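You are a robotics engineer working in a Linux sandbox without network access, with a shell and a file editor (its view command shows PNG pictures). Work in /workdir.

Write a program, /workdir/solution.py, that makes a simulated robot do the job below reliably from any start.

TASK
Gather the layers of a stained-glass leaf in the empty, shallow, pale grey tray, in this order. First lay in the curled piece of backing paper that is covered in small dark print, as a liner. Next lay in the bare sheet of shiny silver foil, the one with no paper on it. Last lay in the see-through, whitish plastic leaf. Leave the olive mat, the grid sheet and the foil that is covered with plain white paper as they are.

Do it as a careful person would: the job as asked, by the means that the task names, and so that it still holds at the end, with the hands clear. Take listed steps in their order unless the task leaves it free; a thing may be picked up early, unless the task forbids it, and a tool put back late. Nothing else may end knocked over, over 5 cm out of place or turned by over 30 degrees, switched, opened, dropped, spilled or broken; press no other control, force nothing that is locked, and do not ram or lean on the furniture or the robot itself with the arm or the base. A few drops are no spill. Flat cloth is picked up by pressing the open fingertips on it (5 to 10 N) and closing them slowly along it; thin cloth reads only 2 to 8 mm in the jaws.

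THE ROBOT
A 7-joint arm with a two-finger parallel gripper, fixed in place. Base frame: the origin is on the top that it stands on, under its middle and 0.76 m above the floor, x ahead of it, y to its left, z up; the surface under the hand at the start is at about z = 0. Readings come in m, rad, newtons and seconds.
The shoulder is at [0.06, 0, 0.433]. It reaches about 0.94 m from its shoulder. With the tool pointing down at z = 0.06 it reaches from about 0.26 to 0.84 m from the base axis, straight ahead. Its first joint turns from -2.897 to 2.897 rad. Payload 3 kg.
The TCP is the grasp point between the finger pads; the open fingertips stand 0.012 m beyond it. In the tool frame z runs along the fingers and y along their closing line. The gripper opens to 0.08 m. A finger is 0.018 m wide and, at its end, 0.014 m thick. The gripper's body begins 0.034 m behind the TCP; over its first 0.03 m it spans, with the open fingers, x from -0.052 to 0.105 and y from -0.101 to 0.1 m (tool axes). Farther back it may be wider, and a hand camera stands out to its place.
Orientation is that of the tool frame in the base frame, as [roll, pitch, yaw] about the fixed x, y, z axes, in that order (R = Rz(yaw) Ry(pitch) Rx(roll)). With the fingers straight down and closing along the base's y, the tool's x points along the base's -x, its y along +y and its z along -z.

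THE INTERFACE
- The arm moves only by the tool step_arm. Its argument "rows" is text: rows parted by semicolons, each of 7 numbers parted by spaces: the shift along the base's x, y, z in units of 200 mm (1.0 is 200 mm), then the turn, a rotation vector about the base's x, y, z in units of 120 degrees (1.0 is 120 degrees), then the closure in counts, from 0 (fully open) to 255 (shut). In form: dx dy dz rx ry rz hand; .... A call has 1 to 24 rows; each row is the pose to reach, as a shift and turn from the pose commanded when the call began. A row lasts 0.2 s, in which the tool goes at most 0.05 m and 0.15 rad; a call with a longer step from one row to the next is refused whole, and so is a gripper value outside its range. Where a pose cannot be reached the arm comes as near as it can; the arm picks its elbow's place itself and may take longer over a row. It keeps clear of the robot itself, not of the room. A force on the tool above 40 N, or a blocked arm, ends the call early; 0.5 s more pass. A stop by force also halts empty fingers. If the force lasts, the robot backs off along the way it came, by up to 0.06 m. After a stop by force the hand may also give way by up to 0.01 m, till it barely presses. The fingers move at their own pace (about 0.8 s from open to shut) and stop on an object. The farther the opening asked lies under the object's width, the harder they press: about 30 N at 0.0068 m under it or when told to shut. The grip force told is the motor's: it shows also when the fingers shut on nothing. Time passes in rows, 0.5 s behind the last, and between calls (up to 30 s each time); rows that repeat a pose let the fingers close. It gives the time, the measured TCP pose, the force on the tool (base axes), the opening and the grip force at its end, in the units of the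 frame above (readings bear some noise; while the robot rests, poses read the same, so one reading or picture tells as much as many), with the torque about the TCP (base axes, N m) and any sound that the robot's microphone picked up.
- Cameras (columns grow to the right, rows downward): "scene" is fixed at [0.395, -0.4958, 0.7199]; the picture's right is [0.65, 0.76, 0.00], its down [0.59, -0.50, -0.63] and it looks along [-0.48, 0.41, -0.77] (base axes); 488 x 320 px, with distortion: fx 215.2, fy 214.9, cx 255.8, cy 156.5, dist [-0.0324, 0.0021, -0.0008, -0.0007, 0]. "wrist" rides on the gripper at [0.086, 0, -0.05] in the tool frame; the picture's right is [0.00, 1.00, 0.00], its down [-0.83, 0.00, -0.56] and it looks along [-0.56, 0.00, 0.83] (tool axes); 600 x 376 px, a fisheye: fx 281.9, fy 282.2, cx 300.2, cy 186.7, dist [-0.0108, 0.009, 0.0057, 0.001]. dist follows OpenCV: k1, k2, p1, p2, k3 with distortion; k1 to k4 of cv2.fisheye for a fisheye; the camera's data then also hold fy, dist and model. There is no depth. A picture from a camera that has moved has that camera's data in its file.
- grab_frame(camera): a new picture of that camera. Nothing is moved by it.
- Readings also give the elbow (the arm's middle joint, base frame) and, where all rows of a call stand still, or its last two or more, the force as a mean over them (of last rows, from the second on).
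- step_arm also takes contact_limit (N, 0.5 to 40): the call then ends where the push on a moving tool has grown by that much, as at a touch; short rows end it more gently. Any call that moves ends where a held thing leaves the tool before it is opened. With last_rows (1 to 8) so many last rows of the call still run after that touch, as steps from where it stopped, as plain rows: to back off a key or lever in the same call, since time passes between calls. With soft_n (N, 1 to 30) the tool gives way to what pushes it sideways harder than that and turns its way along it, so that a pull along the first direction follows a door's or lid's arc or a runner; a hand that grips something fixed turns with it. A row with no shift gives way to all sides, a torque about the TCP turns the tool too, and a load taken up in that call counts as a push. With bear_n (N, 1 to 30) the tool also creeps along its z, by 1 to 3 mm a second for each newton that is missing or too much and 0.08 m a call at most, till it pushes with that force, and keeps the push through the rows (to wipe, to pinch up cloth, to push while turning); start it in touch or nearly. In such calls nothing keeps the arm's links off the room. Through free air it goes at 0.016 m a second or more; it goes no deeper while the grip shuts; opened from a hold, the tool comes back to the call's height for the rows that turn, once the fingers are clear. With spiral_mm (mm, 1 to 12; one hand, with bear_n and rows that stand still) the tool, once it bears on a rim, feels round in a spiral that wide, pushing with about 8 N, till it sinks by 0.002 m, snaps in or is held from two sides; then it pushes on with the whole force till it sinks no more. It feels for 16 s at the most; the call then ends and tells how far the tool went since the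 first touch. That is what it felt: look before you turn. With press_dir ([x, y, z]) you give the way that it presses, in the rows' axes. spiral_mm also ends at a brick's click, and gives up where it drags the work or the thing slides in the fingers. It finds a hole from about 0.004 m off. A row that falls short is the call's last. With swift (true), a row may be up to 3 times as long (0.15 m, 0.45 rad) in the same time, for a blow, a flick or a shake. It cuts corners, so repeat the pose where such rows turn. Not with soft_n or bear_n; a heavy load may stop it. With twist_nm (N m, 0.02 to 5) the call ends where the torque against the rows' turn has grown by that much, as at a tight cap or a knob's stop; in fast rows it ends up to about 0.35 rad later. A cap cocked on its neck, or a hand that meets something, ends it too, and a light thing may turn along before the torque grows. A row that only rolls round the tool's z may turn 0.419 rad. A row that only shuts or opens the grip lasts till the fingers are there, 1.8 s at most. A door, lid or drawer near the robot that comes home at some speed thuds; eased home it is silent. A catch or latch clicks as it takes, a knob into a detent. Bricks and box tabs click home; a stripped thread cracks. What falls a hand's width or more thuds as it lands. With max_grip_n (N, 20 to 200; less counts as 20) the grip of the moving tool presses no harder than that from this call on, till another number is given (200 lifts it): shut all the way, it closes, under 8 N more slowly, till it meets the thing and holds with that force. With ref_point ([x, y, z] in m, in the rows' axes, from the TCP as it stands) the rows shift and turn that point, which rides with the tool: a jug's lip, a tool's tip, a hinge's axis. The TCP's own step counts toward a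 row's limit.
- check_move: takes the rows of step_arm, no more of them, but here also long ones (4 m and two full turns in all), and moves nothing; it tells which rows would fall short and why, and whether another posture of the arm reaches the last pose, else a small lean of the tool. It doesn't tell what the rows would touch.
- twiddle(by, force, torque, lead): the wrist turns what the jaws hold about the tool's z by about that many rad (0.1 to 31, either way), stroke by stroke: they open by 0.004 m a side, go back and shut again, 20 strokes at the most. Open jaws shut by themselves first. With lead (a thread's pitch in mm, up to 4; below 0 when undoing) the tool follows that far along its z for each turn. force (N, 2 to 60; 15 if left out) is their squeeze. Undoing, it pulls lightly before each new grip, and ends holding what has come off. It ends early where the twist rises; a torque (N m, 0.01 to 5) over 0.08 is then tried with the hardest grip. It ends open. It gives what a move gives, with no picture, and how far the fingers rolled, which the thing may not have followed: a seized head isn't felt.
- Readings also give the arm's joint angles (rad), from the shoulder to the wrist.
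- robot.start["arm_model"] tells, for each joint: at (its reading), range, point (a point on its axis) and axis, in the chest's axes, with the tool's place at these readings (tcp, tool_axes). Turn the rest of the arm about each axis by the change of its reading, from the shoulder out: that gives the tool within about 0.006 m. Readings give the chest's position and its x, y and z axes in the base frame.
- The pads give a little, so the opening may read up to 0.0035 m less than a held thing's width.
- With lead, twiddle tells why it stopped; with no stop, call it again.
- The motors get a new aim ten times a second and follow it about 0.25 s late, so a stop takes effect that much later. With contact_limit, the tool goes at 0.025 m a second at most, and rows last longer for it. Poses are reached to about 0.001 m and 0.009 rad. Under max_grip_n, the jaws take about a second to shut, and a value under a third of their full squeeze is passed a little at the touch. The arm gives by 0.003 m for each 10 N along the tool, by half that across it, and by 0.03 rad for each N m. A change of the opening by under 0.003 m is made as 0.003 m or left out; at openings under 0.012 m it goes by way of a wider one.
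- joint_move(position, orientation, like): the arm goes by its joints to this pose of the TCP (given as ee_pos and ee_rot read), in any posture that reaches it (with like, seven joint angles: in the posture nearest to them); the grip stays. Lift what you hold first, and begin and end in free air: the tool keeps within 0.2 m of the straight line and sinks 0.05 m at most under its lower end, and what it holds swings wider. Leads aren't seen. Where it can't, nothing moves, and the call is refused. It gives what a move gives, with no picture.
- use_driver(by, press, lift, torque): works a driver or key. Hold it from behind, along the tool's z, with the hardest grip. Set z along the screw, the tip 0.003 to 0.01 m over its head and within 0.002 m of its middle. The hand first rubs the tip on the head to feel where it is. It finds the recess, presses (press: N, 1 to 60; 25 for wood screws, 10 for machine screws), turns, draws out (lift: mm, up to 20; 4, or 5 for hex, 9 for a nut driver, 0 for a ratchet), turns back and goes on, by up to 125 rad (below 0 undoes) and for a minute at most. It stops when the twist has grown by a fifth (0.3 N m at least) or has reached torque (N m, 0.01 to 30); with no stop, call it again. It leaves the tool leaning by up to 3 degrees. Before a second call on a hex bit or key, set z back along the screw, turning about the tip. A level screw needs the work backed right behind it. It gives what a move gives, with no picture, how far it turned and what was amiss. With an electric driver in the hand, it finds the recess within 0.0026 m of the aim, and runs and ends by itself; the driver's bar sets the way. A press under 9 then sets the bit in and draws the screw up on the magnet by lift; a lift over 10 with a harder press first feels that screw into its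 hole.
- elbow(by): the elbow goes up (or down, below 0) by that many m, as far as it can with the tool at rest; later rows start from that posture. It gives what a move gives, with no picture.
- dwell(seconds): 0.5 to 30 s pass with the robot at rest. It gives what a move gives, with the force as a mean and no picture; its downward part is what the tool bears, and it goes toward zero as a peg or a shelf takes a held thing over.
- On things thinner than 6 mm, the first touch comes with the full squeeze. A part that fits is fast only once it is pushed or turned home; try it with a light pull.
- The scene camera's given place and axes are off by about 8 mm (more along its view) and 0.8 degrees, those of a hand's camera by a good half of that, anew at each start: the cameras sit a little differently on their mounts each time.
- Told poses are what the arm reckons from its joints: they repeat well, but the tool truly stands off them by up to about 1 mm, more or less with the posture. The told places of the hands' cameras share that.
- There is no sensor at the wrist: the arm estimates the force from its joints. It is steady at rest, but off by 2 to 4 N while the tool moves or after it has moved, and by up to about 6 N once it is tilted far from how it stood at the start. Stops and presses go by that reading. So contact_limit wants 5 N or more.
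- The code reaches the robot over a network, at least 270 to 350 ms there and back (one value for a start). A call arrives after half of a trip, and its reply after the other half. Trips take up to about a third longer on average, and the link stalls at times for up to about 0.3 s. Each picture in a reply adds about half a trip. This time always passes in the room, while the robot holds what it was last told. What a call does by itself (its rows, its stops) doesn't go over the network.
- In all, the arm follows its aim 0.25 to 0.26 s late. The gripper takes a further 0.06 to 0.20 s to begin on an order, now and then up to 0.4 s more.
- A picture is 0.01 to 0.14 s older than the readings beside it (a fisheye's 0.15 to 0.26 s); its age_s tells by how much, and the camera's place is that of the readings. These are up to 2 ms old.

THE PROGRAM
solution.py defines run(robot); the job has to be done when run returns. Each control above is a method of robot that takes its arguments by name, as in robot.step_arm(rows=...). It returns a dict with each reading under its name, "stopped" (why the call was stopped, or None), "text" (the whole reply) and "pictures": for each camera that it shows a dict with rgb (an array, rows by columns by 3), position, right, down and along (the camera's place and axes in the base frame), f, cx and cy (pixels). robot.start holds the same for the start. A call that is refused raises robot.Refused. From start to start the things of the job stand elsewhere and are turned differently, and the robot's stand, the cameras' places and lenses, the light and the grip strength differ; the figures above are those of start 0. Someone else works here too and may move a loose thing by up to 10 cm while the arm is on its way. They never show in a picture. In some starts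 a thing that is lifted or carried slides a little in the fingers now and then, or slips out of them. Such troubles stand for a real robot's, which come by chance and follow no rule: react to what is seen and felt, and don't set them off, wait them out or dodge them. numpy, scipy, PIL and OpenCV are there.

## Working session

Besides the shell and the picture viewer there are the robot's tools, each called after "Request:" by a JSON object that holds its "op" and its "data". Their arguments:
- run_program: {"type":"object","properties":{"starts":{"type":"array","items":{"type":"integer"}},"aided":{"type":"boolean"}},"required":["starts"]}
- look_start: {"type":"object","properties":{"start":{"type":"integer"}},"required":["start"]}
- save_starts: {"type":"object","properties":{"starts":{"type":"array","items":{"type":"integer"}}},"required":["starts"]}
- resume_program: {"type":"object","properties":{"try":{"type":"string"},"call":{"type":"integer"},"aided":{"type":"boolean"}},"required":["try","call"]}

Start 0 reads:
clock: 0.0
ee_pos: [-0.1004, 0.5205, 0.2492]
ee_rot: [3.141, 0.0, 3.142]
wrist_force: [0.0, 0.0, 0.0]
ft_torque: [0.0, 0.0, 0.0]
gripper_width: 0.08
gripper_force: 0.0
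joint angles: [2.244, 0.284, -0.37, 2.239, 0.171, 0.642, 1.751]
elbow: [-0.018, 0.1459, 0.715]
chest position: [0.0001, -0.0001, 0.433]
chest axes: [[1.0, 0.0, 0.0], [0.0, 1.0, 0.0], [0.0, 0.0, 1.0]]
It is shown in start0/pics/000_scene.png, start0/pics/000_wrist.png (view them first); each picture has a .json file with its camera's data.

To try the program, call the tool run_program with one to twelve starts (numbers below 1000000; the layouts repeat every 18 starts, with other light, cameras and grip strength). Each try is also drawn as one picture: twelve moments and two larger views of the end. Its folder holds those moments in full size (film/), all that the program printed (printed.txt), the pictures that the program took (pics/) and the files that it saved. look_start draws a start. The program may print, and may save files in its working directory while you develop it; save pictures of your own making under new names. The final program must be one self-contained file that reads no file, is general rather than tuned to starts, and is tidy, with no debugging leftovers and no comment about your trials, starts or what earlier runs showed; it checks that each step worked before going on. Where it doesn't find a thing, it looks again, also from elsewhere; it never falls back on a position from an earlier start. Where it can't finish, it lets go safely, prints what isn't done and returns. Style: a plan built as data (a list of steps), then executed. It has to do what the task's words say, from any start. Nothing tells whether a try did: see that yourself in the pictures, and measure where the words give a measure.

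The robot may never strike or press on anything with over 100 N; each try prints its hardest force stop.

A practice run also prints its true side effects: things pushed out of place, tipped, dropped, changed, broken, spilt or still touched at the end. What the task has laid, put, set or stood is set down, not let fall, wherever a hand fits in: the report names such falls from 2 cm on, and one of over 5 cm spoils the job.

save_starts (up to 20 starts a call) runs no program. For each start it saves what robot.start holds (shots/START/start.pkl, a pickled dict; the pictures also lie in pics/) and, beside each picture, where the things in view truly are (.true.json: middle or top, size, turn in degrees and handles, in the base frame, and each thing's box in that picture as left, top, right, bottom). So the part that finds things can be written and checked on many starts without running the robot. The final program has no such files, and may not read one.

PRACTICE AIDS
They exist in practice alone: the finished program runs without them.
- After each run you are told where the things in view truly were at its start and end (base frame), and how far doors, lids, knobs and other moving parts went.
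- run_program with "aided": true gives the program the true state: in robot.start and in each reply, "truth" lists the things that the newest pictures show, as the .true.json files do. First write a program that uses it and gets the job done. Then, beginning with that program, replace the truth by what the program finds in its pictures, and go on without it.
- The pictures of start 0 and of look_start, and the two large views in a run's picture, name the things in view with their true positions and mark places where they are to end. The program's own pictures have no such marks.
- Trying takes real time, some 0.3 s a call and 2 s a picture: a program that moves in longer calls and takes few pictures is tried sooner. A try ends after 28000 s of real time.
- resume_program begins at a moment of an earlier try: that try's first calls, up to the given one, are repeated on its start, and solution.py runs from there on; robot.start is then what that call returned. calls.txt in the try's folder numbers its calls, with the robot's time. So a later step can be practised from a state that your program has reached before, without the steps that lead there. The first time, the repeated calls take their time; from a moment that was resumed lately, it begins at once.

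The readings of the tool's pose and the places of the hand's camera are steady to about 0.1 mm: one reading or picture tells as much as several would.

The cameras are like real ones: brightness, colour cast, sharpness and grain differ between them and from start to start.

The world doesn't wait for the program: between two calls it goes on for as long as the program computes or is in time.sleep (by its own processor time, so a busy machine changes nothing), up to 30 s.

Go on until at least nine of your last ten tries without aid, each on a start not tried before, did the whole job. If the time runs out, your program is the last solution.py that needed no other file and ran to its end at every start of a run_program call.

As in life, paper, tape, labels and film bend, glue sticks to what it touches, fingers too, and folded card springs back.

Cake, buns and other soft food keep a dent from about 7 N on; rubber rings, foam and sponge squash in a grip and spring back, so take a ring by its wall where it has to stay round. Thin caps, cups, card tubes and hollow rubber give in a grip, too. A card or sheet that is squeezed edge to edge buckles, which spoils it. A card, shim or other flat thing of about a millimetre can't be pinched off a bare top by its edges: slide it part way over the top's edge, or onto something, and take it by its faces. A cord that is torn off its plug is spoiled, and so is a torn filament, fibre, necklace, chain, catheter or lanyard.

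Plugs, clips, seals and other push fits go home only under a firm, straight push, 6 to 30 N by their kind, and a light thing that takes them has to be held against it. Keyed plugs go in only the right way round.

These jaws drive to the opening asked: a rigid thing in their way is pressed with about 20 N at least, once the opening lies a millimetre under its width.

```bash
cd /workdir; ls -laR . | head -50; cat start0/pics/*.json; nproc; free -g; python3 -c "import cv2, numpy, scipy; print(cv2.__version__, numpy.__version__, scipy.__version__)"
```

```text
.:
total 16
drwxr-xr-x  4 agent agent 4096 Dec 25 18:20 .
drwxr-xr-x 22 root  root  4096 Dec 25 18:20 ..
drwxr-xr-x  2 agent agent 4096 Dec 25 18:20 pics
drwxr-xr-x  3 agent agent 4096 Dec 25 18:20 start0

./pics:
total 8
drwxr-xr-x 2 agent agent 4096 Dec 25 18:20 .
drwxr-xr-x 4 agent agent 4096 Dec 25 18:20 ..

./start0:
total 12
drwxr-xr-x 3 agent agent 4096 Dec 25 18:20 .
drwxr-xr-x 4 agent agent 4096 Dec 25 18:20 ..
drwxr-xr-x 2 agent agent 4096 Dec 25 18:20 pics

./start0/pics:
total 552
drwxr-xr-x 2 agent agent   4096 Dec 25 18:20 .
drwxr-xr-x 3 agent agent   4096 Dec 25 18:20 ..
-rw-r--r-- 1 agent agent    277 Jan  1  1970 000_scene.json
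-rw-r--r-- 1 agent agent 250788 Jan  1  1970 000_scene.png
-rw-r--r-- 1 agent agent    270 Jan  1  1970 000_wrist.json
-rw-r--r-- 1 agent agent 292387 Jan  1  1970 000_wrist.png
{"position": [0.395, -0.4958, 0.7199], "right": [0.6458, 0.7635, 0.0], "down": [0.5915, -0.5003, -0.6324], "along": [-0.4828, 0.4084, -0.7747], "f": 215.2, "cx": 255.8, "cy": 156.5, "fy": 214.9, "dist": [-0.0324, 0.0021, -0.0008, -0.0007, 0], "model": "radial", "age_s": 0.018}{"position": [-0.1861, 0.5197, 0.3001], "right": [-0.001, 1.0, -0.0001], "down": [0.8279, 0.0009, 0.5609], "along": [0.5609, 0.0005, -0.8279], "f": 281.9, "cx": 300.2, "cy": 186.7, "fy": 282.2, "dist": [-0.0108, 0.009, 0.0057, 0.001], "model": "fisheye", "age_s": 0.174}2
               total        used        free      shared  buff/cache   available
Mem:               3           0           3           0           0           3
Swap:              0           0           0
4.12.0 2.3.5 1.16.1
```

View /workdir/start0/pics/000_scene.png

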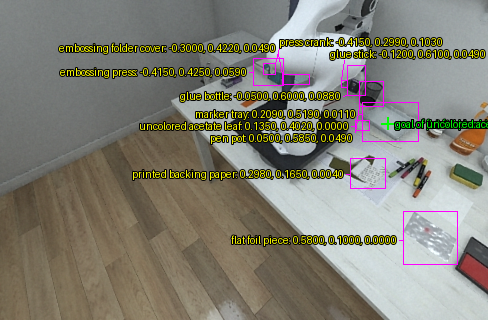

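View /workdir/start0/pics/000_wrist.png

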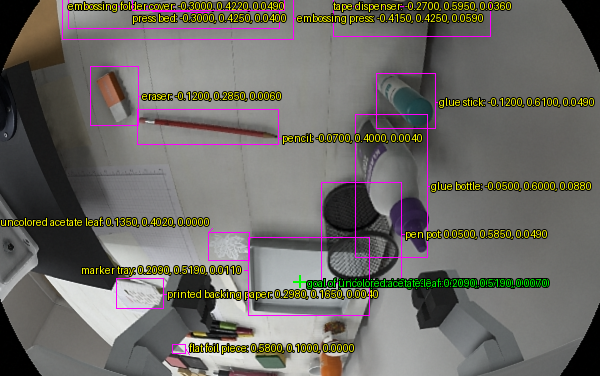

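Request:
{"op": "save_starts", "data": {"starts": [0,1,2,3,4,5,6,7,8,9,10,11,12,13,14,15,16,17]}}

```text
shots/0: start.pkl, pics/000_scene.true.json, pics/000_wrist.true.json
shots/1: start.pkl, pics/000_scene.true.json, pics/000_wrist.true.json
shots/2: start.pkl, pics/000_scene.true.json, pics/000_wrist.true.json
shots/3: start.pkl, pics/000_scene.true.json, pics/000_wrist.true.json
shots/4: start.pkl, pics/000_scene.true.json, pics/000_wrist.true.json
shots/5: start.pkl, pics/000_scene.true.json, pics/000_wrist.true.json
shots/6: start.pkl, pics/000_scene.true.json, pics/000_wrist.true.json
shots/7: start.pkl, pics/000_scene.true.json, pics/000_wrist.true.json
shots/8: start.pkl, pics/000_scene.true.json, pics/000_wrist.true.json
shots/9: start.pkl, pics/000_scene.true.json, pics/000_wrist.true.json
shots/10: start.pkl, pics/000_scene.true.json, pics/000_wrist.true.json
shots/11: start.pkl, pics/000_scene.true.json, pics/000_wrist.true.json
shots/12: start.pkl, pics/000_scene.true.json, pics/000_wrist.true.json
shots/13: start.pkl, pics/000_scene.true.json, pics/000_wrist.true.json
shots/14: start.pkl, pics/000_scene.true.json, pics/000_wrist.true.json
shots/15: start.pkl, pics/000_scene.true.json, pics/000_wrist.true.json
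shots/16: start.pkl, pics/000_scene.true.json, pics/000_wrist.true.json
shots/17: start.pkl, pics/000_scene.true.json, pics/000_wrist.true.json
```

```bash
cd /workdir; ls shots/0 shots/0/pics; cat shots/0/pics/000_scene.true.json; echo; cat shots/0/pics/000_wrist.true.json; python3 -c "
import pickle
s=pickle.load(open('shots/0/start.pkl','rb'))
for k,v in s.items():
    if k=='pictures':
        for c,p in v.items(): print(c,{kk:(vv.shape if hasattr(vv,'shape') and kk=='rgb' else vv) for kk,vv in p.items()})
    else: print(k,v)
"
```

```text
shots/0:
pics
start.pkl

shots/0/pics:
000_scene.json
000_scene.png
000_scene.true.json
000_wrist.json
000_wrist.png
000_wrist.true.json
{"time_s": 0.0, "things": [{"name": "printed backing paper", "centre": [0.298, 0.165, 0.004], "corners": [[0.356, 0.213, 0.0], [0.256, 0.211, 0.009], [0.258, 0.117, 0.009], [0.357, 0.119, 0.001]], "top_z": 0.011, "own_corners": [[0.289, 0.118, 0.01], [0.357, 0.119, 0.001], [0.356, 0.213, 0.0], [0.287, 0.212, 0.01]], "lies_open": 0.77, "box": [350, 158, 385, 188]}, {"name": "marker tray", "centre": [0.209, 0.519, 0.011], "size": [0.19, 0.18, 0.022], "yaw": 175.0, "tilt": 0, "foot_top_z": [0.0, 0.022], "box": [362, 102, 418, 141]}, {"name": "flat foil piece", "centre": [0.58, 0.1, 0.0], "corners": [[0.646, 0.155, 0.0], [0.507, 0.145, 0.0], [0.514, 0.045, 0.0], [0.653, 0.055, 0.0]], "top_z": 0.0, "own_corners": [[0.514, 0.045, 0.0], [0.653, 0.055, 0.0], [0.646, 0.155, 0.0], [0.507, 0.145, 0.0]], "lies_open": 1.0, "box": [403, 211, 457, 264]}, {"name": "uncolored acetate leaf", "centre": [0.135, 0.402, 0.0], "corners": [[0.141, 0.437, 0.0], [0.101, 0.401, 0.0], [0.13, 0.367, 0.0], [0.164, 0.386, 0.0]], "top_z": 0.0, "own_corners": [[0.101, 0.393, 0.0], [0.145, 0.367, 0.0], [0.164, 0.41, 0.0], [0.127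, 0.436, 0.0]], "lies_open": 1.0, "box": [355, 120, 369, 130]}, {"name": "glue bottle", "centre": [-0.05, 0.6, 0.088], "size": [0.066, 0.042, 0.175], "yaw": 0.0, "tilt": 0, "foot_top_z": [0.0, 0.175], "box": [347, 65, 365, 95]}, {"name": "glue stick", "centre": [-0.12, 0.61, 0.049], "size": [0.025, 0.024, 0.097], "yaw": 0.0, "tilt": 0, "foot_top_z": [0.0, 0.097], "box": [341, 80, 347, 87]}, {"name": "pen pot", "centre": [0.05, 0.585, 0.049], "size": [0.08, 0.08, 0.098], "yaw": 0.0, "tilt": 0, "foot_top_z": [0.0, 0.098], "box": [359, 81, 383, 106]}, {"name": "pencil", "centre": [-0.07, 0.4, 0.004], "size": [0.172, 0.008, 0.008], "yaw": 80.0, "tilt": 0, "foot_top_z": [0.0, 0.008]}, {"name": "tape dispenser", "centre": [-0.27, 0.595, 0.036], "size": [0.15, 0.058, 0.072], "yaw": 0.0, "tilt": 0, "foot_top_z": [0.0, 0.072]}, {"name": "embossing folder cover", "centre": [-0.3, 0.422, 0.049], "handles": [[-0.3, 0.359, 0.049]], "moves": "turns", "axis": [-1.0, 0.0, 0.0], "pivot": [-0.415, 0.489, 0.049], "now": -0.0, "shut_open": [0.0, 99.0], "box": [282, 74, 309, 84]}, {"name": "press bed", "centre": [-0.3, 0.425, 0.04], "moves": "slides", "axis": [-1.0, 0.0, 0.0], "now": 0.0, "shut_open": [0.0, 0.23]}, {"name": "eraser", "centre": [-0.12, 0.285, 0.006], "size": [0.062, 0.022, 0.012], "yaw": 15.0, "tilt": 0, "foot_top_z": [0.0, 0.012]}, {"name": "embossing press", "centre": [-0.415, 0.425, 0.059], "size": [0.41, 0.194, 0.118], "yaw": 0.0, "tilt": 0, "foot_top_z": [0.0, 0.118], "box": [253, 58, 283, 85]}, {"name": "press crank", "centre": [-0.415, 0.299, 0.103], "handles": [[-0.415, 0.28, 0.121]], "moves": "turns", "axis": [0.0, 1.0, 0.0], "pivot": [-0.415, 0.325, 0.071], "now": 0.0, "shut_open": [0.0, 360.0], "box": [263, 63, 275, 74]}]}
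{"time_s": 0.0, "things": [{"name": "printed backing paper", "centre": [0.298, 0.165, 0.004], "corners": [[0.356, 0.213, 0.0], [0.256, 0.211, 0.009], [0.258, 0.117, 0.009], [0.357, 0.119, 0.001]], "top_z": 0.011, "own_corners": [[0.289, 0.118, 0.01], [0.357, 0.119, 0.001], [0.356, 0.213, 0.0], [0.287, 0.212, 0.01]], "lies_open": 0.77, "box": [116, 278, 163, 308]}, {"name": "marker tray", "centre": [0.209, 0.519, 0.011], "size": [0.19, 0.18, 0.022], "yaw": 175.0, "tilt": 0, "foot_top_z": [0.0, 0.022], "box": [248, 237, 369, 315]}, {"name": "flat foil piece", "centre": [0.58, 0.1, 0.0], "corners": [[0.646, 0.155, 0.0], [0.507, 0.145, 0.0], [0.514, 0.045, 0.0], [0.653, 0.055, 0.0]], "top_z": 0.0, "own_corners": [[0.514, 0.045, 0.0], [0.653, 0.055, 0.0], [0.646, 0.155, 0.0], [0.507, 0.145, 0.0]], "lies_open": 1.0, "box": [172, 344, 185, 353]}, {"name": "uncolored acetate leaf", "centre": [0.135, 0.402, 0.0], "corners": [[0.141, 0.437, 0.0], [0.101, 0.401, 0.0], [0.13, 0.367, 0.0], [0.164, 0.386, 0.0]], "top_z": 0.0, "own_corners": [[0.101, 0.393, 0.0], [0.145, 0.367, 0.0], [0.164, 0.41, 0.0], [0.127, 0.436, 0.0]], "lies_open": 1.0, "box": [208, 232, 249, 260]}, {"name": "glue bottle", "centre": [-0.05, 0.6, 0.088], "size": [0.066, 0.042, 0.175], "yaw": 0.0, "tilt": 0, "foot_top_z": [0.0, 0.175], "box": [355, 114, 427, 257]}, {"name": "glue stick", "centre": [-0.12, 0.61, 0.049], "size": [0.025, 0.024, 0.097], "yaw": 0.0, "tilt": 0, "foot_top_z": [0.0, 0.097], "box": [376, 73, 435, 128]}, {"name": "pen pot", "centre": [0.05, 0.585, 0.049], "size": [0.08, 0.08, 0.098], "yaw": 0.0, "tilt": 0, "foot_top_z": [0.0, 0.098], "box": [321, 182, 401, 283]}, {"name": "pencil", "centre": [-0.07, 0.4, 0.004], "size": [0.172, 0.008, 0.008], "yaw": 80.0, "tilt": 0, "foot_top_z": [0.0, 0.008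], "box": [137, 109, 278, 144]}, {"name": "tape dispenser", "centre": [-0.27, 0.595, 0.036], "size": [0.15, 0.058, 0.072], "yaw": 0.0, "tilt": 0, "foot_top_z": [0.0, 0.072], "box": [333, -137, 490, 36]}, {"name": "embossing folder cover", "centre": [-0.3, 0.422, 0.049], "handles": [[-0.3, 0.359, 0.049]], "moves": "turns", "axis": [-1.0, 0.0, 0.0], "pivot": [-0.415, 0.489, 0.049], "now": -0.0, "shut_open": [0.0, 99.0], "box": [68, -138, 279, 28]}, {"name": "press bed", "centre": [-0.3, 0.425, 0.04], "moves": "slides", "axis": [-1.0, 0.0, 0.0], "now": 0.0, "shut_open": [0.0, 0.23], "box": [132, -138, 284, 10]}, {"name": "eraser", "centre": [-0.12, 0.285, 0.006], "size": [0.062, 0.022, 0.012], "yaw": 15.0, "tilt": 0, "foot_top_z": [0.0, 0.012], "box": [90, 66, 138, 125]}, {"name": "embossing press", "centre": [-0.415, 0.425, 0.059], "size": [0.41, 0.194, 0.118], "yaw": 0.0, "tilt": 0, "foot_top_z": [0.0, 0.118], "box": [62, -138, 293, 39]}, {"name": "press crank", "centre": [-0.415, 0.299, 0.103], "handles": [[-0.415, 0.28, 0.121]], "moves": "turns", "axis": [0.0, 1.0, 0.0], "pivot": [-0.415, 0.325, 0.071], "now": 0.0, "shut_open": [0.0, 360.0]}]}stopped None
text clock: 0.0
ee_pos: [-0.1004, 0.5205, 0.2492]
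ee_rot: [3.141, 0.0, 3.142]
wrist_force: [0.0, 0.0, 0.0]
ft_torque: [0.0, 0.0, 0.0]
gripper_width: 0.08
gripper_force: 0.0
joint angles: [2.244, 0.284, -0.37, 2.239, 0.171, 0.642, 1.751]
elbow: [-0.018, 0.1459, 0.715]
chest position: [0.0001, -0.0001, 0.433]
chest axes: [[1.0, 0.0, 0.0], [0.0, 1.0, 0.0], [0.0, 0.0, 1.0]]
clock 0.0
ee_pos [-0.1004, 0.5205, 0.2492]
ee_rot [3.141, 0.0, 3.142]
wrist_force [0.0, 0.0, 0.0]
ft_torque [0.0, 0.0, 0.0]
gripper_width 0.08
gripper_force 0.0
joint angles [2.244, 0.284, -0.37, 2.239, 0.171, 0.642, 1.751]
elbow [-0.018, 0.1459, 0.715]
chest position [0.0001, -0.0001, 0.433]
chest axes [[1.0, 0.0, 0.0], [0.0, 1.0, 0.0], [0.0, 0.0, 1.0]]
scene {'position': array([ 0.395 , -0.4958,  0.7199]), 'right': array([0.6458, 0.7635, 0.    ]), 'down': array([ 0.5915, -0.5003, -0.6324]), 'along': array([-0.4828,  0.4084, -0.7747]), 'f': 215.2, 'cx': 255.8, 'cy': 156.5, 'fy': 214.9, 'dist': array([-0.0324,  0.0021, -0.0008, -0.0007,  0.    ]), 'model': 'radial', 'age_s': 0.018, 'rgb': (320, 488, 3)}
wrist {'position': array([-0.1861,  0.5197,  0.3001]), 'right': array([-1.e-03,  1.e+00, -1.e-04]), 'down': array([0.8279, 0.0009, 0.5609]), 'along': array([ 5.609e-01,  5.000e-04, -8.279e-01]), 'f': 281.9, 'cx': 300.2, 'cy': 186.7, 'fy': 282.2, 'dist': array([-0.0108,  0.009 ,  0.0057,  0.001 ]), 'model': 'fisheye', 'age_s': 0.174, 'rgb': (376, 600, 3)}
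arm_model {'at': [2.24414, 0.28484, -0.37036, 2.23926, 0.17069, 0.64263, 1.75022], 'range': [[-2.86234, 2.86234], [-1.72788, 1.72788], [-2.86234, 2.86234], [0.10472, 3.03687], [-2.86234, 2.86234], [-0.57596, 3.12414], [-3.64774, 2.07694]], 'point': [[0.06, 0.0, 0.0], [0.06, 0.0, 0.0], [0.0046, 0.0694, 0.3033], [-0.018, 0.1457, 0.2817], [-0.0846, 0.4338, 0.0231], [-0.0846, 0.4338, 0.0231], [-0.1003, 0.5204, -0.0839]], 'axis': [[0.0, 0.0, 1.0], [-0.7817, -0.6236, 0.0], [-0.1752, 0.2196, 0.9597], [-0.9454, -0.3098, -0.1017], [-0.1072, 0.5899, -0.8003], [-0.9839, -0.1786, 0.0002], [-0.0002, 0.0002, -1.0]], 'slides': [False, False, False, False, False, False, False], 'tcp': [-0.1004, 0.5204, -0.1839], 'tool_axes': [[-1.0, -0.0001, 0.0002], [-0.0001, 1.0, 0.0002], [-0.0002, 0.0002, -1.0]]}
```

```bash
cd /workdir; python3 -c "
import pickle,json,cv2,numpy as np
for i in range(18):
    s=pickle.load(open(f'shots/{i}/start.pkl','rb'))
    print('---',i,s['ee_pos'],s['ee_rot'],s['pictures']['scene']['position'],s['pictures']['scene']['along'], s['pictures']['scene']['rgb'].shape,s['pictures']['scene']['f'], s['pictures']['wrist']['rgb'].shape,s['pictures']['wrist']['f'])
    T={}
    for c in ('scene','wrist'):
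        for t in json.load(open(f'shots/{i}/pics/000_{c}.true.json'))['things']: T[t['name']]=t
    for n,t in T.items():
        if 'corners' in t: print('   ',n,t['centre'],t['top_z'],t['own_corners'],t['lies_open'])
        elif 'tray' in n: print('   ',n,t['centre'],t['size'],t['yaw'])
    print('    others',[(n,t['centre'][:2]) for n,t in T.items() if 'corners' not in t and n in('pen pot','eraser','pencil')])
ims=[cv2.imread(f'shots/{i}/pics/000_scene.png') for i in range(18)]
ims=[cv2.resize(x,(488,320)) for x in ims]
cv2.imwrite('pics/scenes_a.png',np.vstack([np.hstack(ims[r*3:r*3+3]) for r in range(3)]))
cv2.imwrite('pics/scenes_b.png',np.vstack([np.hstack(ims[9+r*3:9+r*3+3]) for r in range(3)]))
im=cv2.imread('shots/0/pics/000_scene.png'); cv2.imwrite('pics/s0.png',cv2.resize(im[20:320,160:],None,fx=4,fy=4,interpolation=cv2.INTER_CUBIC))
im=cv2.imread('shots/0/pics/000_wrist.png'); cv2.imwrite('pics/w0.png',cv2.resize(im,None,fx=2.5,fy=2.5,interpolation=cv2.INTER_CUBIC))
"
```

```text
--- 0 [-0.1004, 0.5205, 0.2492] [3.141, 0.0, 3.142] [ 0.395  -0.4958  0.7199] [-0.4828  0.4084 -0.7747] (320, 488, 3) 215.2 (376, 600, 3) 281.9
    printed backing paper [0.298, 0.165, 0.004] 0.011 [[0.289, 0.118, 0.01], [0.357, 0.119, 0.001], [0.356, 0.213, 0.0], [0.287, 0.212, 0.01]] 0.77
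    marker tray [0.209, 0.519, 0.011] [0.19, 0.18, 0.022] 175.0
    flat foil piece [0.58, 0.1, 0.0] 0.0 [[0.514, 0.045, 0.0], [0.653, 0.055, 0.0], [0.646, 0.155, 0.0], [0.507, 0.145, 0.0]] 1.0
    uncolored acetate leaf [0.135, 0.402, 0.0] 0.0 [[0.101, 0.393, 0.0], [0.145, 0.367, 0.0], [0.164, 0.41, 0.0], [0.127, 0.436, 0.0]] 1.0
    others [('pen pot', [0.05, 0.585]), ('pencil', [-0.07, 0.4]), ('eraser', [-0.12, 0.285])]
--- 1 [-0.0952, 0.4974, 0.2682] [-3.142, -0.002, 3.142] [ 0.3996 -0.4926  0.7206] [-0.0353  0.7088 -0.7045] (320, 488, 3) 274.7 (376, 600, 3) 281.9
    printed backing paper [0.298, 0.115, 0.004] 0.011 [[0.289, 0.068, 0.01], [0.357, 0.069, 0.001], [0.356, 0.163, 0.0], [0.287, 0.162, 0.01]] 0.77
    marker tray [0.2, 0.505, 0.011] [0.19, 0.18, 0.022] 94.0
    flat foil piece [0.58, 0.05, 0.0] 0.0 [[0.514, -0.005, 0.0], [0.653, 0.005, 0.0], [0.646, 0.105, 0.0], [0.507, 0.095, 0.0]] 1.0
    uncolored acetate leaf [0.135, 0.352, 0.0] 0.0 [[0.101, 0.343, 0.0], [0.145, 0.317, 0.0], [0.164, 0.36, 0.0], [0.127, 0.386, 0.0]] 1.0
    others [('pen pot', [0.05, 0.535]), ('pencil', [-0.07, 0.35]), ('eraser', [-0.12, 0.235])]
--- 2 [0.1371, 0.3925, 0.2662] [-3.14, 0.0, 3.142] [ 0.3984 -0.4912  0.7226] [-0.1483  0.8382 -0.5249] (320, 488, 3) 226.2 (376, 600, 3) 281.9
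    printed backing paper [0.298, 0.165, 0.004] 0.011 [[0.289, 0.118, 0.01], [0.357, 0.119, 0.001], [0.356, 0.213, 0.0], [0.287, 0.212, 0.01]] 0.77
    marker tray [0.224, 0.564, 0.011] [0.19, 0.18, 0.022] -170.0
    flat foil piece [0.58, 0.1, 0.0] 0.0 [[0.514, 0.045, 0.0], [0.653, 0.055, 0.0], [0.646, 0.155, 0.0], [0.507, 0.145, 0.0]] 1.0
    uncolored acetate leaf [0.135, 0.402, 0.0] 0.0 [[0.101, 0.393, 0.0], [0.145, 0.367, 0.0], [0.164, 0.41, 0.0], [0.127, 0.436, 0.0]] 1.0
    white backing paper [0.191, 0.195, 0.003] 0.018 [[0.13, 0.134, 0.001], [0.221, 0.18, 0.018], [0.257, 0.255, 0.007], [0.11, 0.222, 0.001]] 0.95
    grid paper sheet [0.198, 0.2, 0.0] 0.0 [[-0.018, 0.06, 0.0], [0.414, 0.06, 0.0], [0.414, 0.34, 0.0], [-0.018, 0.34, 0.0]] 1.0
    crinkled foil piece [0.186, 0.184, 0.002] 0.004 [[0.131, 0.123, 0.0], [0.243, 0.15, 0.004], [0.239, 0.244, 0.004], [0.115, 0.216, 0.001]] 1.0
    silicone mat [0.233, 0.167, 0.001] 0.001 [[0.184, 0.074, 0.001], [0.326, 0.118, 0.001], [0.283, 0.26, 0.001], [0.14, 0.216, 0.001]] 1.0
    others [('pen pot', [0.05, 0.585]), ('pencil', [-0.07, 0.4]), ('eraser', [-0.12, 0.285])]
--- 3 [0.1588, 0.5306, 0.2212] [-3.142, 0.0, -3.141] [ 0.3967 -0.4913  0.5632] [-0.316   0.8255 -0.4676] (320, 488, 3) 264.9 (376, 600, 3) 281.9
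    printed backing paper [0.298, 0.165, 0.004] 0.011 [[0.289, 0.118, 0.01], [0.357, 0.119, 0.001], [0.356, 0.213, 0.0], [0.287, 0.212, 0.01]] 0.77
    marker tray [0.207, 0.527, 0.011] [0.19, 0.18, 0.022] -175.0
    flat foil piece [0.58, 0.1, 0.0] 0.0 [[0.514, 0.045, 0.0], [0.653, 0.055, 0.0], [0.646, 0.155, 0.0], [0.507, 0.145, 0.0]] 1.0
    uncolored acetate leaf [0.135, 0.402, 0.0] 0.0 [[0.101, 0.393, 0.0], [0.145, 0.367, 0.0], [0.164, 0.41, 0.0], [0.127, 0.436, 0.0]] 1.0
    others [('pen pot', [0.05, 0.585]), ('pencil', [-0.07, 0.4])]
--- 4 [0.3351, 0.3506, 0.27] [-3.141, 0.0, -3.142] [ 0.4034 -0.4921  0.5622] [ 0.3247  0.7609 -0.5618] (320, 488, 3) 259.8 (376, 600, 3) 281.9
    printed backing paper [0.248, 0.165, 0.004] 0.011 [[0.239, 0.118, 0.01], [0.307, 0.119, 0.001], [0.306, 0.213, 0.0], [0.237, 0.212, 0.01]] 0.77
    marker tray [0.195, 0.565, 0.011] [0.19, 0.18, 0.022] 175.0
    flat foil piece [0.53, 0.1, 0.0] 0.0 [[0.464, 0.045, 0.0], [0.603, 0.055, 0.0], [0.596, 0.155, 0.0], [0.457, 0.145, 0.0]] 1.0
    uncolored acetate leaf [0.085, 0.402, 0.0] 0.0 [[0.051, 0.393, 0.0], [0.095, 0.367, 0.0], [0.114, 0.41, 0.0], [0.077, 0.436, 0.0]] 1.0
    others []
--- 5 [0.0254, 0.5507, 0.2439] [-3.142, 0.0, 3.142] [ 0.4011 -0.4911  0.7226] [ 0.1096  0.8499 -0.5154] (320, 488, 3) 239.0 (376, 600, 3) 281.9
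    printed backing paper [0.298, 0.165, 0.004] 0.011 [[0.289, 0.118, 0.01], [0.357, 0.119, 0.001], [0.356, 0.213, 0.0], [0.287, 0.212, 0.01]] 0.77
    marker tray [0.219, 0.528, 0.011] [0.19, 0.18, 0.022] 170.0
    flat foil piece [0.58, 0.1, 0.0] 0.0 [[0.514, 0.045, 0.0], [0.653, 0.055, 0.0], [0.646, 0.155, 0.0], [0.507, 0.145, 0.0]] 1.0
    uncolored acetate leaf [0.135, 0.402, 0.0] 0.0 [[0.101, 0.393, 0.0], [0.145, 0.367, 0.0], [0.164, 0.41, 0.0], [0.127, 0.436, 0.0]] 1.0
    others [('pen pot', [0.05, 0.585]), ('pencil', [-0.07, 0.4]), ('eraser', [-0.12, 0.285])]
--- 6 [0.3103, 0.3194, 0.2776] [-3.14, -0.002, -3.142] [ 0.397  -0.6405  0.7229] [-0.2653  0.8463 -0.4619] (320, 488, 3) 256.5 (376, 600, 3) 281.9
    printed backing paper [0.298, 0.165, 0.004] 0.011 [[0.289, 0.118, 0.01], [0.357, 0.119, 0.001], [0.356, 0.213, 0.0], [0.287, 0.212, 0.01]] 0.77
    marker tray [0.232, 0.519, 0.011] [0.19, 0.18, 0.022] 9.0
    flat foil piece [0.58, 0.1, 0.0] 0.0 [[0.514, 0.045, 0.0], [0.653, 0.055, 0.0], [0.646, 0.155, 0.0], [0.507, 0.145, 0.0]] 1.0
    uncolored acetate leaf [0.135, 0.402, 0.0] 0.0 [[0.101, 0.393, 0.0], [0.145, 0.367, 0.0], [0.164, 0.41, 0.0], [0.127, 0.436, 0.0]] 1.0
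    others []
--- 7 [0.3865, 0.2931, 0.2173] [-3.141, 0.0, -3.141] [ 0.4012 -0.4912  0.5626] [ 0.1115  0.8461 -0.5213] (320, 488, 3) 254.8 (376, 600, 3) 281.9
    printed backing paper [0.298, 0.165, 0.004] 0.011 [[0.289, 0.118, 0.01], [0.357, 0.119, 0.001], [0.356, 0.213, 0.0], [0.287, 0.212, 0.01]] 0.77
    marker tray [0.205, 0.537, 0.011] [0.19, 0.18, 0.022] 1.0
    flat foil piece [0.58, 0.1, 0.0] 0.0 [[0.514, 0.045, 0.0], [0.653, 0.055, 0.0], [0.646, 0.155, 0.0], [0.507, 0.145, 0.0]] 1.0
    uncolored acetate leaf [0.135, 0.402, 0.0] 0.0 [[0.101, 0.393, 0.0], [0.145, 0.367, 0.0], [0.164, 0.41, 0.0], [0.127, 0.436, 0.0]] 1.0
    others []
--- 8 [0.1122, 0.5327, 0.2873] [3.142, 0.0, -3.141] [ 0.4022 -0.642   0.7217] [ 0.2135  0.7604 -0.6133] (320, 488, 3) 237.8 (376, 600, 3) 281.9
    printed backing paper [0.298, 0.165, 0.004] 0.011 [[0.289, 0.118, 0.01], [0.357, 0.119, 0.001], [0.356, 0.213, 0.0], [0.287, 0.212, 0.01]] 0.77
    marker tray [0.204, 0.536, 0.011] [0.19, 0.18, 0.022] 96.0
    flat foil piece [0.58, 0.1, 0.0] 0.0 [[0.514, 0.045, 0.0], [0.653, 0.055, 0.0], [0.646, 0.155, 0.0], [0.507, 0.145, 0.0]] 1.0
    uncolored acetate leaf [0.135, 0.402, 0.0] 0.0 [[0.101, 0.393, 0.0], [0.145, 0.367, 0.0], [0.164, 0.41, 0.0], [0.127, 0.436, 0.0]] 1.0
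    thank-you card [0.28, 0.578, 0.65] 0.65 [[0.209, 0.522, 0.65], [0.357, 0.529, 0.65], [0.351, 0.634, 0.65], [0.203, 0.627, 0.65]] 1.0
    others [('pen pot', [0.05, 0.585]), ('pencil', [-0.07, 0.4]), ('eraser', [-0.12, 0.285])]
--- 9 [0.399, 0.2758, 0.2259] [-3.142, 0.0, 3.141] [ 0.4027 -0.4945  0.7196] [ 0.2571  0.5279 -0.8094] (320, 488, 3) 233.4 (376, 600, 3) 281.9
    printed backing paper [0.298, 0.165, 0.004] 0.011 [[0.289, 0.118, 0.01], [0.357, 0.119, 0.001], [0.356, 0.213, 0.0], [0.287, 0.212, 0.01]] 0.77
    marker tray [0.237, 0.525, 0.011] [0.19, 0.18, 0.022] 166.0
    flat foil piece [0.58, 0.1, 0.0] 0.0 [[0.514, 0.045, 0.0], [0.653, 0.055, 0.0], [0.646, 0.155, 0.0], [0.507, 0.145, 0.0]] 1.0
    uncolored acetate leaf [0.135, 0.402, 0.0] 0.0 [[0.101, 0.393, 0.0], [0.145, 0.367, 0.0], [0.164, 0.41, 0.0], [0.127, 0.436, 0.0]] 1.0
    others []
--- 10 [0.5679, 0.3588, 0.216] [-3.141, 0.0, -3.142] [ 0.2232 -0.4928  0.5612] [ 0.3109  0.6937 -0.6497] (320, 488, 3) 259.2 (376, 600, 3) 281.9
    printed backing paper [0.298, 0.165, 0.004] 0.011 [[0.289, 0.118, 0.01], [0.357, 0.119, 0.001], [0.356, 0.213, 0.0], [0.287, 0.212, 0.01]] 0.77
    marker tray [0.243, 0.528, 0.011] [0.19, 0.18, 0.022] -88.0
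    flat foil piece [0.58, 0.1, 0.0] 0.0 [[0.514, 0.045, 0.0], [0.653, 0.055, 0.0], [0.646, 0.155, 0.0], [0.507, 0.145, 0.0]] 1.0
    uncolored acetate leaf [0.135, 0.402, 0.0] 0.0 [[0.101, 0.393, 0.0], [0.145, 0.367, 0.0], [0.164, 0.41, 0.0], [0.127, 0.436, 0.0]] 1.0Traceback (most recent call last):
  File "<string>", line 10, in <module>
    if 'corners' in t: print('   ',n,t['centre'],t['top_z'],t['own_corners'],t['lies_open'])
                                                            ~^^^^^^^^^^^^^^^
KeyError: 'own_corners'
```

View /workdir/pics/scenes_a.png

```text
The path /workdir/pics/scenes_a.png does not exist. Please provide a valid path.
```

View /workdir/pics/s0.png

```text
The path /workdir/pics/s0.png does not exist. Please provide a valid path.
```

View /workdir/pics/w0.png

```text
The path /workdir/pics/w0.png does not exist. Please provide a valid path.
```

```bash
cd /workdir; python3 -c "
import pickle,json,cv2,numpy as np
ALL={}
for i in range(18):
    s=pickle.load(open(f'shots/{i}/start.pkl','rb'))
    T={}
    for c in ('scene','wrist'):
        for t in json.load(open(f'shots/{i}/pics/000_{c}.true.json'))['things']: T[t['name']]=t
    off=np.array(T['flat foil piece']['centre'])-[.58,.1,0] if 'flat foil piece' in T else None
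    if i>=10: print(i,s['ee_pos'],off,T.get('marker tray',{}).get('centre'),T.get('marker tray',{}).get('yaw'))
    for n,t in T.items():
        if n not in ALL and off is not None and abs(off).max()<1e-6: ALL[n]=t
for n,t in ALL.items():
    if n in ('printed backing paper','marker tray','flat foil piece','uncolored acetate leaf','glue bottle','glue stick','pen pot','pencil','eraser') or 'press' in n or 'emboss' in n: continue
    t.pop('box',None); t.pop('name'); print(n,t)
ims=[cv2.imread(f'shots/{i}/pics/000_scene.png') for i in range(18)]
ims=[cv2.resize(x,(488,320)) for x in ims]
cv2.imwrite('pics/scenes_a.png',np.vstack([np.hstack(ims[r*3:r*3+3]) for r in range(3)]))
cv2.imwrite('pics/scenes_b.png',np.vstack([np.hstack(ims[9+r*3:9+r*3+3]) for r in range(3)]))
ims=[cv2.imread(f'shots/{i}/pics/000_wrist.png') for i in range(18)]
cv2.imwrite('pics/wr_a.png',np.vstack([np.hstack(ims[r*3:r*3+3]) for r in range(3)]))
cv2.imwrite('pics/wr_b.png',np.vstack([np.hstack(ims[9+r*3:9+r*3+3]) for r in range(3)]))
"
```

```text
10 [0.5679, 0.3588, 0.216] [0. 0. 0.] [0.243, 0.528, 0.011] -88.0
11 [0.0798, 0.5001, 0.3068] [0. 0. 0.] [0.225, 0.525, 0.011] 102.0
12 [-0.1882, 0.4951, 0.2356] [0. 0. 0.] [0.236, 0.533, 0.011] -91.0
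13 [0.372, 0.3657, 0.2449] [ 0.   -0.05  0.  ] [0.215, 0.506, 0.011] 80.0
14 [0.3419, 0.3642, 0.2958] [ 0.   -0.05  0.  ] [0.237, 0.502, 0.011] -101.0
15 [-0.012, 0.4499, 0.2633] [0. 0. 0.] [0.214, 0.562, 0.011] -85.0
16 [0.4849, 0.268, 0.2686] [-0.05 -0.05  0.  ] [0.184, 0.495, 0.011] 83.0
17 [0.3184, 0.3075, 0.2038] [ 0.   -0.05  0.  ] [0.243, 0.524, 0.011] -89.0
tape dispenser {'centre': [-0.27, 0.595, 0.036], 'size': [0.15, 0.058, 0.072], 'yaw': 0.0, 'tilt': 0, 'foot_top_z': [0.0, 0.072]}
bone folder {'centre': [0.263, 0.39, 0.003], 'size': [0.145, 0.022, 0.006], 'yaw': 8.0, 'tilt': 0, 'foot_top_z': [0.0, 0.006]}
white backing paper {'centre': [0.191, 0.195, 0.003], 'corners': [[0.257, 0.255, 0.007], [0.11, 0.222, 0.001], [0.13, 0.134, 0.001], [0.244, 0.161, 0.008]], 'top_z': 0.018, 'own_corners': [[0.13, 0.134, 0.001], [0.221, 0.18, 0.018], [0.257, 0.255, 0.007], [0.11, 0.222, 0.001]], 'lies_open': 0.95}
grid paper sheet {'centre': [0.198, 0.2, 0.0], 'corners': [[0.414, 0.34, 0.0], [-0.018, 0.34, 0.0], [-0.018, 0.06, 0.0], [0.414, 0.06, 0.0]], 'top_z': 0.0, 'own_corners': [[-0.018, 0.06, 0.0], [0.414, 0.06, 0.0], [0.414, 0.34, 0.0], [-0.018, 0.34, 0.0]], 'lies_open': 1.0}
crinkled foil piece {'centre': [0.186, 0.184, 0.002], 'corners': [[0.239, 0.244, 0.004], [0.115, 0.216, 0.001], [0.131, 0.123, 0.0], [0.243, 0.15, 0.004]], 'top_z': 0.004, 'own_corners': [[0.131, 0.123, 0.0], [0.243, 0.15, 0.004], [0.239, 0.244, 0.004], [0.115, 0.216, 0.001]], 'lies_open': 1.0}
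silicone mat {'centre': [0.233, 0.167, 0.001], 'corners': [[0.283, 0.26, 0.001], [0.14, 0.216, 0.001], [0.184, 0.074, 0.001], [0.326, 0.118, 0.001]], 'top_z': 0.001, 'own_corners': [[0.184, 0.074, 0.001], [0.326, 0.118, 0.001], [0.283, 0.26, 0.001], [0.14, 0.216, 0.001]], 'lies_open': 1.0}
fine tip cap {'centre': [0.397, 0.35, 0.008], 'size': [0.014, 0.014, 0.037], 'yaw': 28.0, 'tilt': 90, 'foot_top_z': [0.0, 0.015]}
marker {'centre': [0.384, 0.274, 0.008], 'size': [0.014, 0.014, 0.116], 'yaw': 5.0, 'tilt': 90, 'foot_top_z': [0.0, 0.015]}
lid {'centre': [0.39, 0.59, 0.066], 'size': [0.046, 0.046, 0.012], 'yaw': 0.0, 'tilt': 0, 'foot_top_z': [0.06, 0.072]}
bead jar {'centre': [0.39, 0.59, 0.034], 'size': [0.054, 0.054, 0.068], 'yaw': 0.0, 'tilt': 0, 'foot_top_z': [0.0, 0.068]}
alcohol spray bottle trigger {'centre': [0.469, 0.59, 0.18], 'handles': [[0.463, 0.59, 0.175]], 'moves': 'turns', 'axis': [0.0, -1.0, 0.0], 'pivot': [0.474, 0.59, 0.203], 'now': -0.0, 'shut_open': [0.0, 20.0]}
alcohol spray bottle {'centre': [0.5, 0.59, 0.112], 'size': [0.099, 0.052, 0.225], 'yaw': 0.0, 'tilt': 0, 'foot_top_z': [0.0, 0.225]}
thread spool {'centre': [0.032, 0.602, 0.672], 'size': [0.028, 0.028, 0.043], 'yaw': 10.0, 'tilt': 0, 'foot_top_z': [0.65, 0.693]}
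brush tip cap {'centre': [0.457, 0.265, 0.007], 'size': [0.014, 0.014, 0.037], 'yaw': 9.0, 'tilt': 90, 'foot_top_z': [0.0, 0.014]}
thank-you card {'centre': [0.28, 0.578, 0.65], 'corners': [[0.351, 0.634, 0.65], [0.203, 0.627, 0.65], [0.209, 0.522, 0.65], [0.357, 0.529, 0.65]], 'top_z': 0.65, 'own_corners': [[0.209, 0.522, 0.65], [0.357, 0.529, 0.65], [0.351, 0.634, 0.65], [0.203, 0.627, 0.65]], 'lies_open': 1.0}
sponge {'centre': [0.575, 0.435, 0.016], 'corners': [[0.614, 0.472, 0.003], [0.526, 0.457, 0.003], [0.536, 0.398, 0.003], [0.624, 0.413, 0.017]], 'top_z': 0.032}
card with a powdered leaf {'centre': [0.585, 0.275, 0.0], 'corners': [[0.535, 0.351, 0.0], [0.53, 0.203, 0.0], [0.635, 0.199, 0.0], [0.64, 0.347, 0.0]], 'top_z': 0.0, 'own_corners': [[0.635, 0.199, 0.0], [0.64, 0.347, 0.0], [0.535, 0.351, 0.0], [0.53, 0.203, 0.0]], 'lies_open': 1.0}
heat tool switch {'centre': [0.758, 0.329, 0.047], 'handles': [[0.758, 0.33, 0.051]], 'moves': 'turns', 'axis': [0.98, -0.17, 0.0], 'pivot': [0.758, 0.329, 0.046], 'now': -12.0, 'shut_open': [-12.0, 12.0]}
stapler arm {'centre': [-0.479, 0.6, 0.041], 'handles': [[-0.52, 0.597, 0.056]], 'moves': 'turns', 'axis': [0.07, -1.0, 0.0], 'pivot': [-0.421, 0.604, 0.024], 'now': -0.0, 'shut_open': [0.0, 9.0]}
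stapler {'centre': [-0.48, 0.6, 0.016], 'size': [0.15, 0.038, 0.032], 'yaw': 4.0, 'tilt': 0, 'foot_top_z': [0.0, 0.032]}
cream card {'centre': [-0.105, 0.14, 0.0], 'corners': [[-0.055, 0.216, 0.0], [-0.16, 0.212, 0.0], [-0.155, 0.064, 0.0], [-0.05, 0.068, 0.0]], 'top_z': 0.0, 'own_corners': [[-0.05, 0.068, 0.0], [-0.055, 0.216, 0.0], [-0.16, 0.212, 0.0], [-0.155, 0.064, 0.0]], 'lies_open': 1.0}
```

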